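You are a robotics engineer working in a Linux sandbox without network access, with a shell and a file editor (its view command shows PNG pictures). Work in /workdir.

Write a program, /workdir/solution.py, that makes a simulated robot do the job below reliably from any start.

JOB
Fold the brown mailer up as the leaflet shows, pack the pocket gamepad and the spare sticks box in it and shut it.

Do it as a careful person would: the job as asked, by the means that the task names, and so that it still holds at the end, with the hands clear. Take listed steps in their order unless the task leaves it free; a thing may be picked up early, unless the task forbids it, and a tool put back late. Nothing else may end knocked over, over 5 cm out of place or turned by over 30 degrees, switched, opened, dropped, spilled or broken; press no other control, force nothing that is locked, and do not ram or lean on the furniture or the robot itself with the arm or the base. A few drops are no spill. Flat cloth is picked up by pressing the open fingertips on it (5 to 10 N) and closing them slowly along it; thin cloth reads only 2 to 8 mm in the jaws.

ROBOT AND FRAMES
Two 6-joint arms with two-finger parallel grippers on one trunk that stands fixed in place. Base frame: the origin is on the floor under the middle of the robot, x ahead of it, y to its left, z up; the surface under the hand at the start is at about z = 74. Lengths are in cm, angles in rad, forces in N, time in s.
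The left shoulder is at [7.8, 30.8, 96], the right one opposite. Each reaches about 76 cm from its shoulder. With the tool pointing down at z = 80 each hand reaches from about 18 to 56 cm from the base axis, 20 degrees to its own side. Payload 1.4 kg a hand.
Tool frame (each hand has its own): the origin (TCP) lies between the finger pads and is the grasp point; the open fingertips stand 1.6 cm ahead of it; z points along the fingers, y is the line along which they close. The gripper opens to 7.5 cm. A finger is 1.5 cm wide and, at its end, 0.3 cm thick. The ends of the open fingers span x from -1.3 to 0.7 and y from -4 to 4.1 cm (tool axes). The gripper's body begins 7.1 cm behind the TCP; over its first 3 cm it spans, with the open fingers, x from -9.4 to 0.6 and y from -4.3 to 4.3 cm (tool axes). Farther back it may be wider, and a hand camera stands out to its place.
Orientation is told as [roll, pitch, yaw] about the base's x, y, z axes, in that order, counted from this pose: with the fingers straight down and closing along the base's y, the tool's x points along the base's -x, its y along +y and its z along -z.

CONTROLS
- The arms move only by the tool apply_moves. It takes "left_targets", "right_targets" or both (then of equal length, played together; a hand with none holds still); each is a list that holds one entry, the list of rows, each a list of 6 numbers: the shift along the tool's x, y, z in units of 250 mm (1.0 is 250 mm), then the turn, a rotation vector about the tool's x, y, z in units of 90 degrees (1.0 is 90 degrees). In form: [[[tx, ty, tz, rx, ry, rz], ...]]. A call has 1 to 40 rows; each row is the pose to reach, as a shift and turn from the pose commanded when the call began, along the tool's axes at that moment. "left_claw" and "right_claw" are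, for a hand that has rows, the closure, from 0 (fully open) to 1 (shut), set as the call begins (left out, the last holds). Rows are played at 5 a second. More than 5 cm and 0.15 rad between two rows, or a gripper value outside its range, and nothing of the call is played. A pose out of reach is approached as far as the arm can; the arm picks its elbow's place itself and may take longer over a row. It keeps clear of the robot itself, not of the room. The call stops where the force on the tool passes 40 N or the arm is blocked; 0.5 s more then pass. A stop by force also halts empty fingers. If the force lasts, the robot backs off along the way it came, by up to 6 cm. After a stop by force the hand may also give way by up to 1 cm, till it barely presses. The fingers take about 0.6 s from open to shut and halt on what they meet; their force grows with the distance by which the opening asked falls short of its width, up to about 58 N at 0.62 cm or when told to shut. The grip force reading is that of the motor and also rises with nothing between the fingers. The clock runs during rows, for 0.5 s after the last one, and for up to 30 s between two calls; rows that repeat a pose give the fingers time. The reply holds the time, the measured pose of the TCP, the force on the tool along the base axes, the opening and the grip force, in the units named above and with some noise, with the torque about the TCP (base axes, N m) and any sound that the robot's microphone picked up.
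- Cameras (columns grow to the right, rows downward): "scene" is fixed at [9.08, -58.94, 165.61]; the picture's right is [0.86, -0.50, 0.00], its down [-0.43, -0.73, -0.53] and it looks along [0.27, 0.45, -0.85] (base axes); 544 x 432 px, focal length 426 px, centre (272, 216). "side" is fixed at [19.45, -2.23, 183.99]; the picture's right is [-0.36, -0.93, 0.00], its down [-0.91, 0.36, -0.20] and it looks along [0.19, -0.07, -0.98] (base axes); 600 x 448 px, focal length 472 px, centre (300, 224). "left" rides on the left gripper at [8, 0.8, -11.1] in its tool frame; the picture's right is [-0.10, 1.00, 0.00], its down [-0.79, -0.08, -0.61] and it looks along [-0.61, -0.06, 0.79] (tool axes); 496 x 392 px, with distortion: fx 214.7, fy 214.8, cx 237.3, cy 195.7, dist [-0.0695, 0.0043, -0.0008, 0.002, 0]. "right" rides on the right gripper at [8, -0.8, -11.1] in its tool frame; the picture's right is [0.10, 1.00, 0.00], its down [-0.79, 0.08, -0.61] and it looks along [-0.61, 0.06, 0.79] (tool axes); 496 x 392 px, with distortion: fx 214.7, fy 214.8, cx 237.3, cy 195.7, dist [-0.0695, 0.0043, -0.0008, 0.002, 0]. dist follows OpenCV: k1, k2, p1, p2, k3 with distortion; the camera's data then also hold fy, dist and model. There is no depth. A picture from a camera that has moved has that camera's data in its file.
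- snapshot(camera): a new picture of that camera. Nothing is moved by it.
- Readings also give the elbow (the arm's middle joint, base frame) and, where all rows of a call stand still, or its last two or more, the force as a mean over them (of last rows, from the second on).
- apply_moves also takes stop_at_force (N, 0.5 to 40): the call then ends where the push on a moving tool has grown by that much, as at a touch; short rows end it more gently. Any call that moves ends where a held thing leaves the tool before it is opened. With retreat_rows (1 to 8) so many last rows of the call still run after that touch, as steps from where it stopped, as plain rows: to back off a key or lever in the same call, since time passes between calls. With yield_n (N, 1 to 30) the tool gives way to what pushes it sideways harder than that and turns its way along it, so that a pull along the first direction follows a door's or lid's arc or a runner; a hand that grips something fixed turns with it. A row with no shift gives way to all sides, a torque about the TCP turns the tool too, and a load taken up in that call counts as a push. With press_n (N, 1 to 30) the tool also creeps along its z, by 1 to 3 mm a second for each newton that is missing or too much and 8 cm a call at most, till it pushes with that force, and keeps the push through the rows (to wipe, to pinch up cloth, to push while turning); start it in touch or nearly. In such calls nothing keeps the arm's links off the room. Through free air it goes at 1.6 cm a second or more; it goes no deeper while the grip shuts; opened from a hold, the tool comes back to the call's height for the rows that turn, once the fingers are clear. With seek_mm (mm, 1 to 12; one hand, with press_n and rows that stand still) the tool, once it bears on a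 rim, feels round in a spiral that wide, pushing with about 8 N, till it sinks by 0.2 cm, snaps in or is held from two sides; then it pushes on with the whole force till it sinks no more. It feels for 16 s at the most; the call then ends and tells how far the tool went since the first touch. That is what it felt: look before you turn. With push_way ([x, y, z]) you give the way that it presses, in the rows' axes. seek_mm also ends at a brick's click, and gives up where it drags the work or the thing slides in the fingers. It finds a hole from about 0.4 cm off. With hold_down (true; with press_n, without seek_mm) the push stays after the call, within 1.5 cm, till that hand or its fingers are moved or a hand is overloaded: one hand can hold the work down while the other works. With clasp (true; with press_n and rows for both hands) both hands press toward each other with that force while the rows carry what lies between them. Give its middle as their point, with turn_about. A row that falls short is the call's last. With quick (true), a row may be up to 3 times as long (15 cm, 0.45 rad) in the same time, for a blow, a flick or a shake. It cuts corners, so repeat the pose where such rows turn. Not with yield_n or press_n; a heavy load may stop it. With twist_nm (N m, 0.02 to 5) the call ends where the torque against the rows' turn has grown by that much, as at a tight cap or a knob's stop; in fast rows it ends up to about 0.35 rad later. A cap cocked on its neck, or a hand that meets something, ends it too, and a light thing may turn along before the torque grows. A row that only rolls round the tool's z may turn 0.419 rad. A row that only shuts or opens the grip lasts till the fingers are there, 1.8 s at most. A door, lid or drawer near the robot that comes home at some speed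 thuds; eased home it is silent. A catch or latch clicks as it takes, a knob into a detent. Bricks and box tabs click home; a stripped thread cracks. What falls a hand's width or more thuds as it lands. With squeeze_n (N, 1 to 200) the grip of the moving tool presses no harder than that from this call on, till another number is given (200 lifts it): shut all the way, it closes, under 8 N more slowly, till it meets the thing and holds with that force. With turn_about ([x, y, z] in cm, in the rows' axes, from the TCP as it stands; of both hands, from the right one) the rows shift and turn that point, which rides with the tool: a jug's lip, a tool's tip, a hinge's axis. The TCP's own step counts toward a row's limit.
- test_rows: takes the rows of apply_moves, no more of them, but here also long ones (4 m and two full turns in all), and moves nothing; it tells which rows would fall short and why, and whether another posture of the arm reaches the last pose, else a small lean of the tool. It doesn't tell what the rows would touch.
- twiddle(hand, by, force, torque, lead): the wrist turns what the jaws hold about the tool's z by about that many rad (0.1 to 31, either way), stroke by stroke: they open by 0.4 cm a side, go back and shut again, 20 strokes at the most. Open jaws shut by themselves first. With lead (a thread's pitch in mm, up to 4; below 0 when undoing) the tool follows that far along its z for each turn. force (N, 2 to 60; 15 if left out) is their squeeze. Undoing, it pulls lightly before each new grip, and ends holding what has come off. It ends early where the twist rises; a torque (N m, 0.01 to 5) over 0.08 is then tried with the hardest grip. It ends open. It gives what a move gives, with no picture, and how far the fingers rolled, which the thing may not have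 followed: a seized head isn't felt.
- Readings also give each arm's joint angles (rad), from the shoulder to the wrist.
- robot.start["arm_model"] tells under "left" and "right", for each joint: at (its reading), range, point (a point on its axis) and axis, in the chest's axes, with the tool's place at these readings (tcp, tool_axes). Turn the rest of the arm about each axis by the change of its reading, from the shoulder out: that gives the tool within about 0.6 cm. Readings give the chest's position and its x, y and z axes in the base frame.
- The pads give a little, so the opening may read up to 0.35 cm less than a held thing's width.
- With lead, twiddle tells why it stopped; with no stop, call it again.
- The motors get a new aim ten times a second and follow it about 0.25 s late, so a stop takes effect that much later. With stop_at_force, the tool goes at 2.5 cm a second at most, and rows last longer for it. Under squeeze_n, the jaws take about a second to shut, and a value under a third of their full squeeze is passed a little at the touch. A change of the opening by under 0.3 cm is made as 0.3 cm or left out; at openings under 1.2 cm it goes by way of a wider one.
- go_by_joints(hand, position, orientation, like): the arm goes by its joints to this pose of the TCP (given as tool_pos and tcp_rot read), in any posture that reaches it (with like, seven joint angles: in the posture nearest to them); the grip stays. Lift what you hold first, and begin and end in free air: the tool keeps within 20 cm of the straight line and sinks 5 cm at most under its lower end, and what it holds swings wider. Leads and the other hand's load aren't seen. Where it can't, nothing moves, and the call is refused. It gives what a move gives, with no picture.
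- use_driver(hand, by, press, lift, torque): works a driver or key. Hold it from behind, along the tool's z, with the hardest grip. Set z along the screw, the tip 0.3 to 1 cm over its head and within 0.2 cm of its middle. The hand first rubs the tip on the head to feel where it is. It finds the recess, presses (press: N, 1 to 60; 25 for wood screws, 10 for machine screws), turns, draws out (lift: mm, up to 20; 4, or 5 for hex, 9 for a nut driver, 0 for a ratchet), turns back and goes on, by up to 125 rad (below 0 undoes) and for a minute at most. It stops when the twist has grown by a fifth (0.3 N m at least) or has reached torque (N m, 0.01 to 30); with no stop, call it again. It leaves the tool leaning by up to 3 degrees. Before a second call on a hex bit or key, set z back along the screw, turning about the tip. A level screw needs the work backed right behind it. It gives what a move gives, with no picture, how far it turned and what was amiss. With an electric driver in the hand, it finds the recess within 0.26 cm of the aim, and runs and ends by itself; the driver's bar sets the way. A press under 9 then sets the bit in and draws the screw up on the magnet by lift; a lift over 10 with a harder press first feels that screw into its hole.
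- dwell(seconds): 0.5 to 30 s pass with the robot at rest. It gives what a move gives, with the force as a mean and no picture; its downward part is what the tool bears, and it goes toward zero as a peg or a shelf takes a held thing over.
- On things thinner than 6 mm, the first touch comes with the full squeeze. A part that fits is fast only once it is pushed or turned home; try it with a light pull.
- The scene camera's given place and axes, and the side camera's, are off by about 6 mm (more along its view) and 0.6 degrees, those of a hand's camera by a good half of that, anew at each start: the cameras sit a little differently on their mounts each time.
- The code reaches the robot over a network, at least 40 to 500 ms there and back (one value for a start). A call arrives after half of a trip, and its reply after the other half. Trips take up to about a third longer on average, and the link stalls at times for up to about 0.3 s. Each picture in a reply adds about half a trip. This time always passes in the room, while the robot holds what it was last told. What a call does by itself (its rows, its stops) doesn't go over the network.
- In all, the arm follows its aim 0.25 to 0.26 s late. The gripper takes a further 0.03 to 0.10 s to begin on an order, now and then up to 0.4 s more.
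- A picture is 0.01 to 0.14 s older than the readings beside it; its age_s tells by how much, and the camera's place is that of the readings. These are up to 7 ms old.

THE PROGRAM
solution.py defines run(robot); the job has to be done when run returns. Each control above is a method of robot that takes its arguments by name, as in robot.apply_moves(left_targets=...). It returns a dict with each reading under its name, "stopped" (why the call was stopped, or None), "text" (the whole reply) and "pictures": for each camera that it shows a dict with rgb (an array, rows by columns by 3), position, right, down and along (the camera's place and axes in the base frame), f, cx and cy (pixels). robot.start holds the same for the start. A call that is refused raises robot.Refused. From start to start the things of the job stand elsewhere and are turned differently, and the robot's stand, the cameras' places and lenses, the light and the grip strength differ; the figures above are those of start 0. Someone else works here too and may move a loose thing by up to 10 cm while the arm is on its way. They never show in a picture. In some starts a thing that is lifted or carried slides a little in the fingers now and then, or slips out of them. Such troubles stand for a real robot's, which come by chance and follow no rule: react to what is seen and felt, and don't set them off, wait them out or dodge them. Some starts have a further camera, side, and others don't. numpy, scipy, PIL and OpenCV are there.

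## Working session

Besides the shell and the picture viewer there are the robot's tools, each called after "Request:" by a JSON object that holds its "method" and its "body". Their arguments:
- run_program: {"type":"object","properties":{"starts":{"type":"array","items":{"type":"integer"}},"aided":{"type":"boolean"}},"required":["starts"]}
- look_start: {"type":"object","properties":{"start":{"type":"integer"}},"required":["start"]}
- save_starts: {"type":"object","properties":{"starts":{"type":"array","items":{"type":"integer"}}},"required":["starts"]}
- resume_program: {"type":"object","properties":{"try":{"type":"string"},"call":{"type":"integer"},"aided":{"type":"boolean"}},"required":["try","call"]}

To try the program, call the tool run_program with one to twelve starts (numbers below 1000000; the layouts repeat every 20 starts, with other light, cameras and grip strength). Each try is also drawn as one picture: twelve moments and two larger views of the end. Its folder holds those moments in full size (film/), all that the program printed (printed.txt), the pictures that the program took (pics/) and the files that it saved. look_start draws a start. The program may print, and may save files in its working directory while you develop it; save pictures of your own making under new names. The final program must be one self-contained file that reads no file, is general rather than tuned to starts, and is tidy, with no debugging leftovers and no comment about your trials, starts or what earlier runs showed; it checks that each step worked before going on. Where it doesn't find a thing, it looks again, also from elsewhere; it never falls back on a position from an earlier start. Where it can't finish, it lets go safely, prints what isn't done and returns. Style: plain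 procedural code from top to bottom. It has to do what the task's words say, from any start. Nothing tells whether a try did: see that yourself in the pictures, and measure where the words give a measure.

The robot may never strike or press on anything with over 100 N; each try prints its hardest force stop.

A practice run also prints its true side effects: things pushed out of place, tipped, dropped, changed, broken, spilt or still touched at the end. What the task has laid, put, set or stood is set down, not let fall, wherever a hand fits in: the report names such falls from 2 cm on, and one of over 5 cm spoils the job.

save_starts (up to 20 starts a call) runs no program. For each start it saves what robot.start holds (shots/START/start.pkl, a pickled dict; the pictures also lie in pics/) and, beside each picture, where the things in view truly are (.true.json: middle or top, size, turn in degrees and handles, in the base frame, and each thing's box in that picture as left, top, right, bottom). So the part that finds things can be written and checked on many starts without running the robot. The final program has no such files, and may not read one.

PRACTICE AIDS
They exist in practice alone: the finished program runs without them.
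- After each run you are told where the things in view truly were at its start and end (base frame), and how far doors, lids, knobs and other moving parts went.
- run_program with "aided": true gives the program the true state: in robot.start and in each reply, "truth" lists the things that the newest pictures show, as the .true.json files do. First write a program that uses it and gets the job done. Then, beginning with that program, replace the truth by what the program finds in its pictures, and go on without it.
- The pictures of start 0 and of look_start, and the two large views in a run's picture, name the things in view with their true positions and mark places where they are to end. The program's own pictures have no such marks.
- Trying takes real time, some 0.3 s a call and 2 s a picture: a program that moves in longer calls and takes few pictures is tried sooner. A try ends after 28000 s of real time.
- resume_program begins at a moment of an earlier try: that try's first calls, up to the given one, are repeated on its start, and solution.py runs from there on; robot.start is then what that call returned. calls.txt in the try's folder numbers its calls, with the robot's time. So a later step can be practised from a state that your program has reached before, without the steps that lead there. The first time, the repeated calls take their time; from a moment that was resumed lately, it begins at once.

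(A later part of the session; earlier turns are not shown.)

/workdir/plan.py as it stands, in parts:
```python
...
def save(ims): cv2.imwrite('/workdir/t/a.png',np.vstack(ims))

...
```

View /tmp/end087.png

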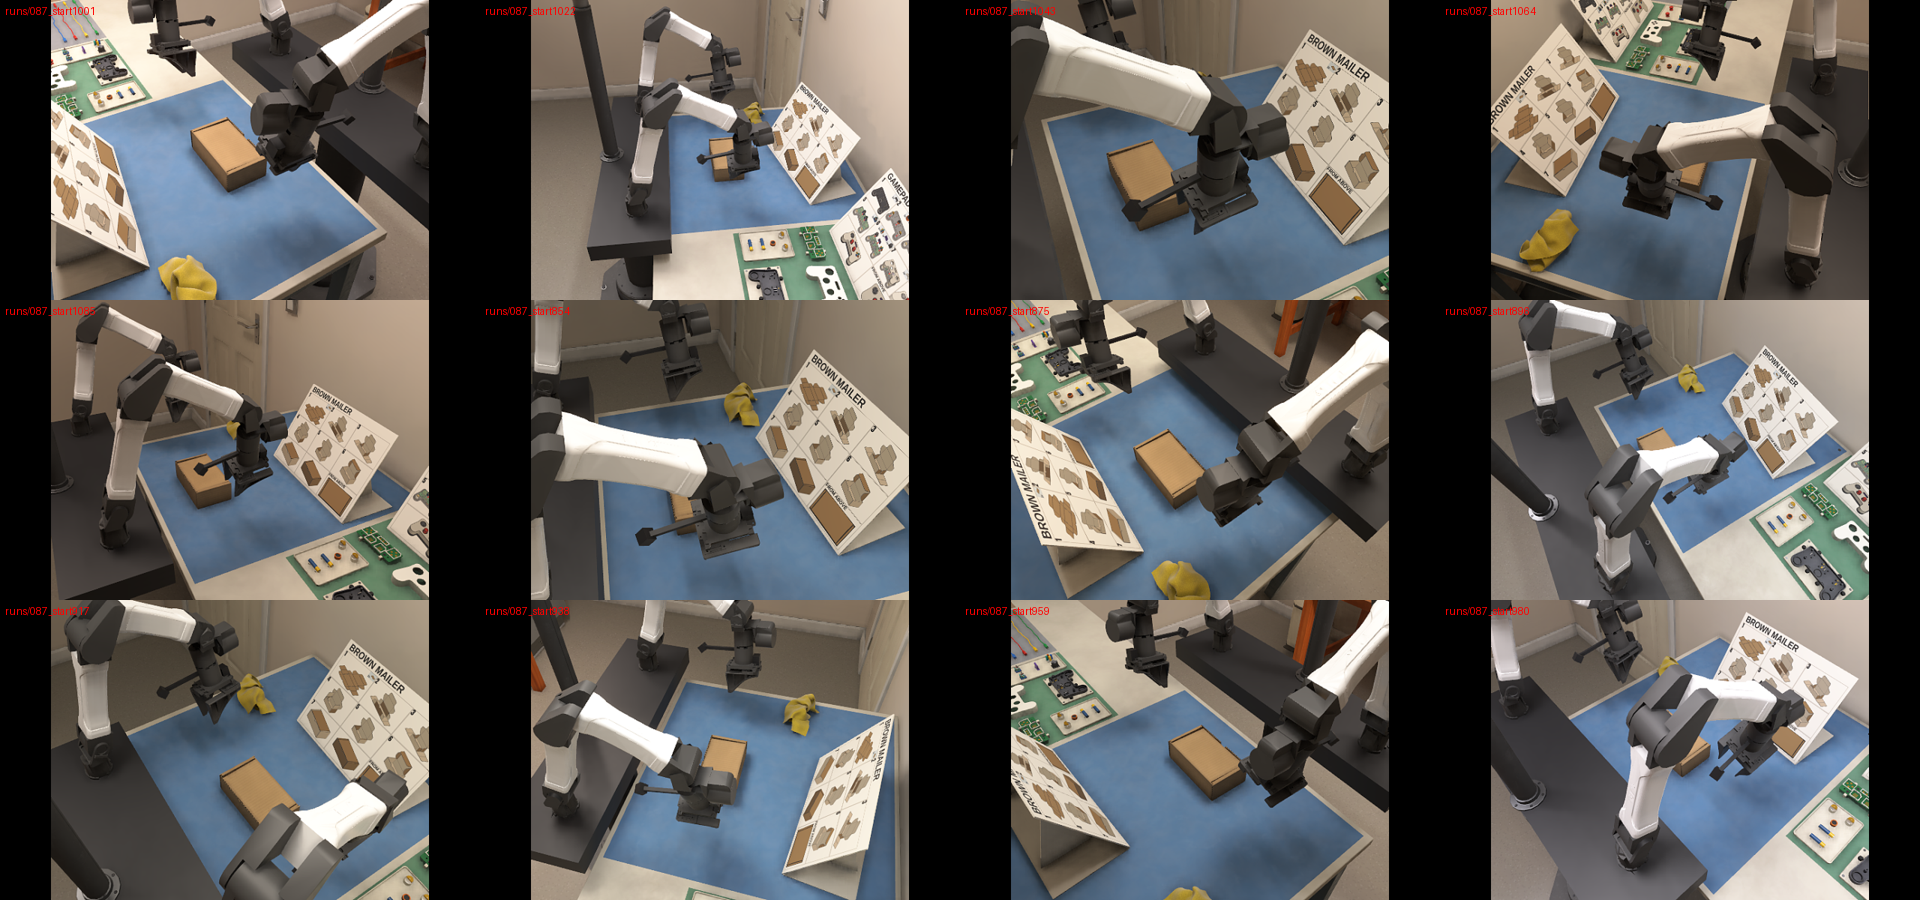

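```bash
cd /workdir && python3 - <<'E'
from PIL import Image, ImageDraw
import glob,re,os
ims=[]
for s in (1064,854,896,980):
    d=f'runs/087_start{s}'
    fs=sorted(glob.glob(d+'/pics/*.png')+glob.glob(d+'/pics/*.jpg'),key=lambda f:int(re.match(r'\d+',os.path.basename(f)).group()))
    print(s,[os.path.basename(f) for f in fs[-5:]])
    for f in fs[-3:]:
        im=Image.open(f).convert('RGB').resize((496,392))
        ImageDraw.Draw(im).text((5,5),f'{s} {os.path.basename(f)}',fill=(255,0,0))
        ims.append(im)
M=Image.new('RGB',(4*496,3*392))
for i,im in enumerate(ims): M.paste(im,((i//3)*496,(i%3)*392))
M.save('/tmp/end087b.png')
E
```

```text
1064 ['469_left.png', '488_left.png', '501_left.png', '521_left.png', '522_right.png']
854 ['425_right.png', '444_right.png', '457_right.png', '480_left.png', '481_right.png']
896 ['455_left.png', '474_left.png', '486_left.png', '506_left.png', '507_right.png']
980 ['475_right.png', '494_right.png', '507_right.png', '526_left.png', '527_right.png']
```

View /tmp/end087b.png

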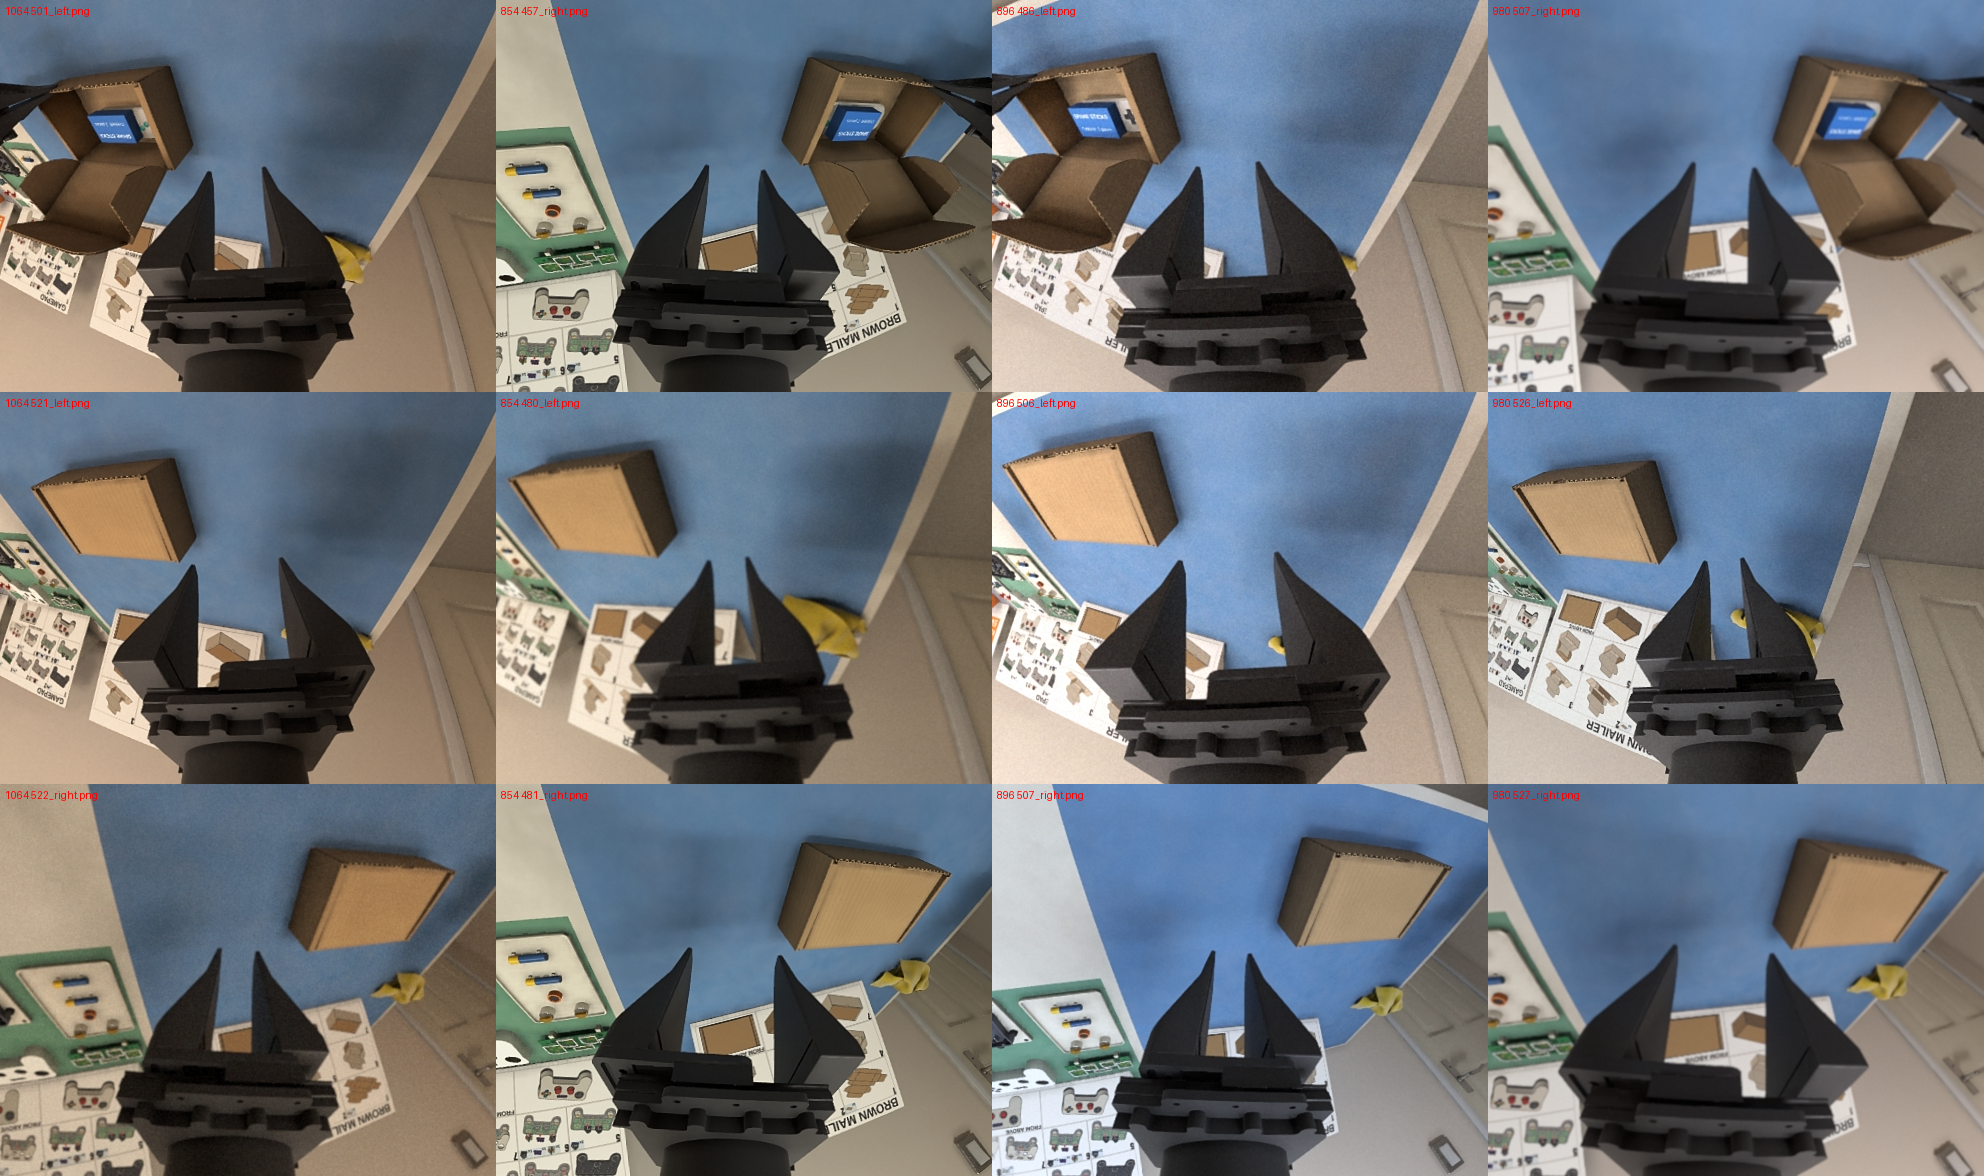

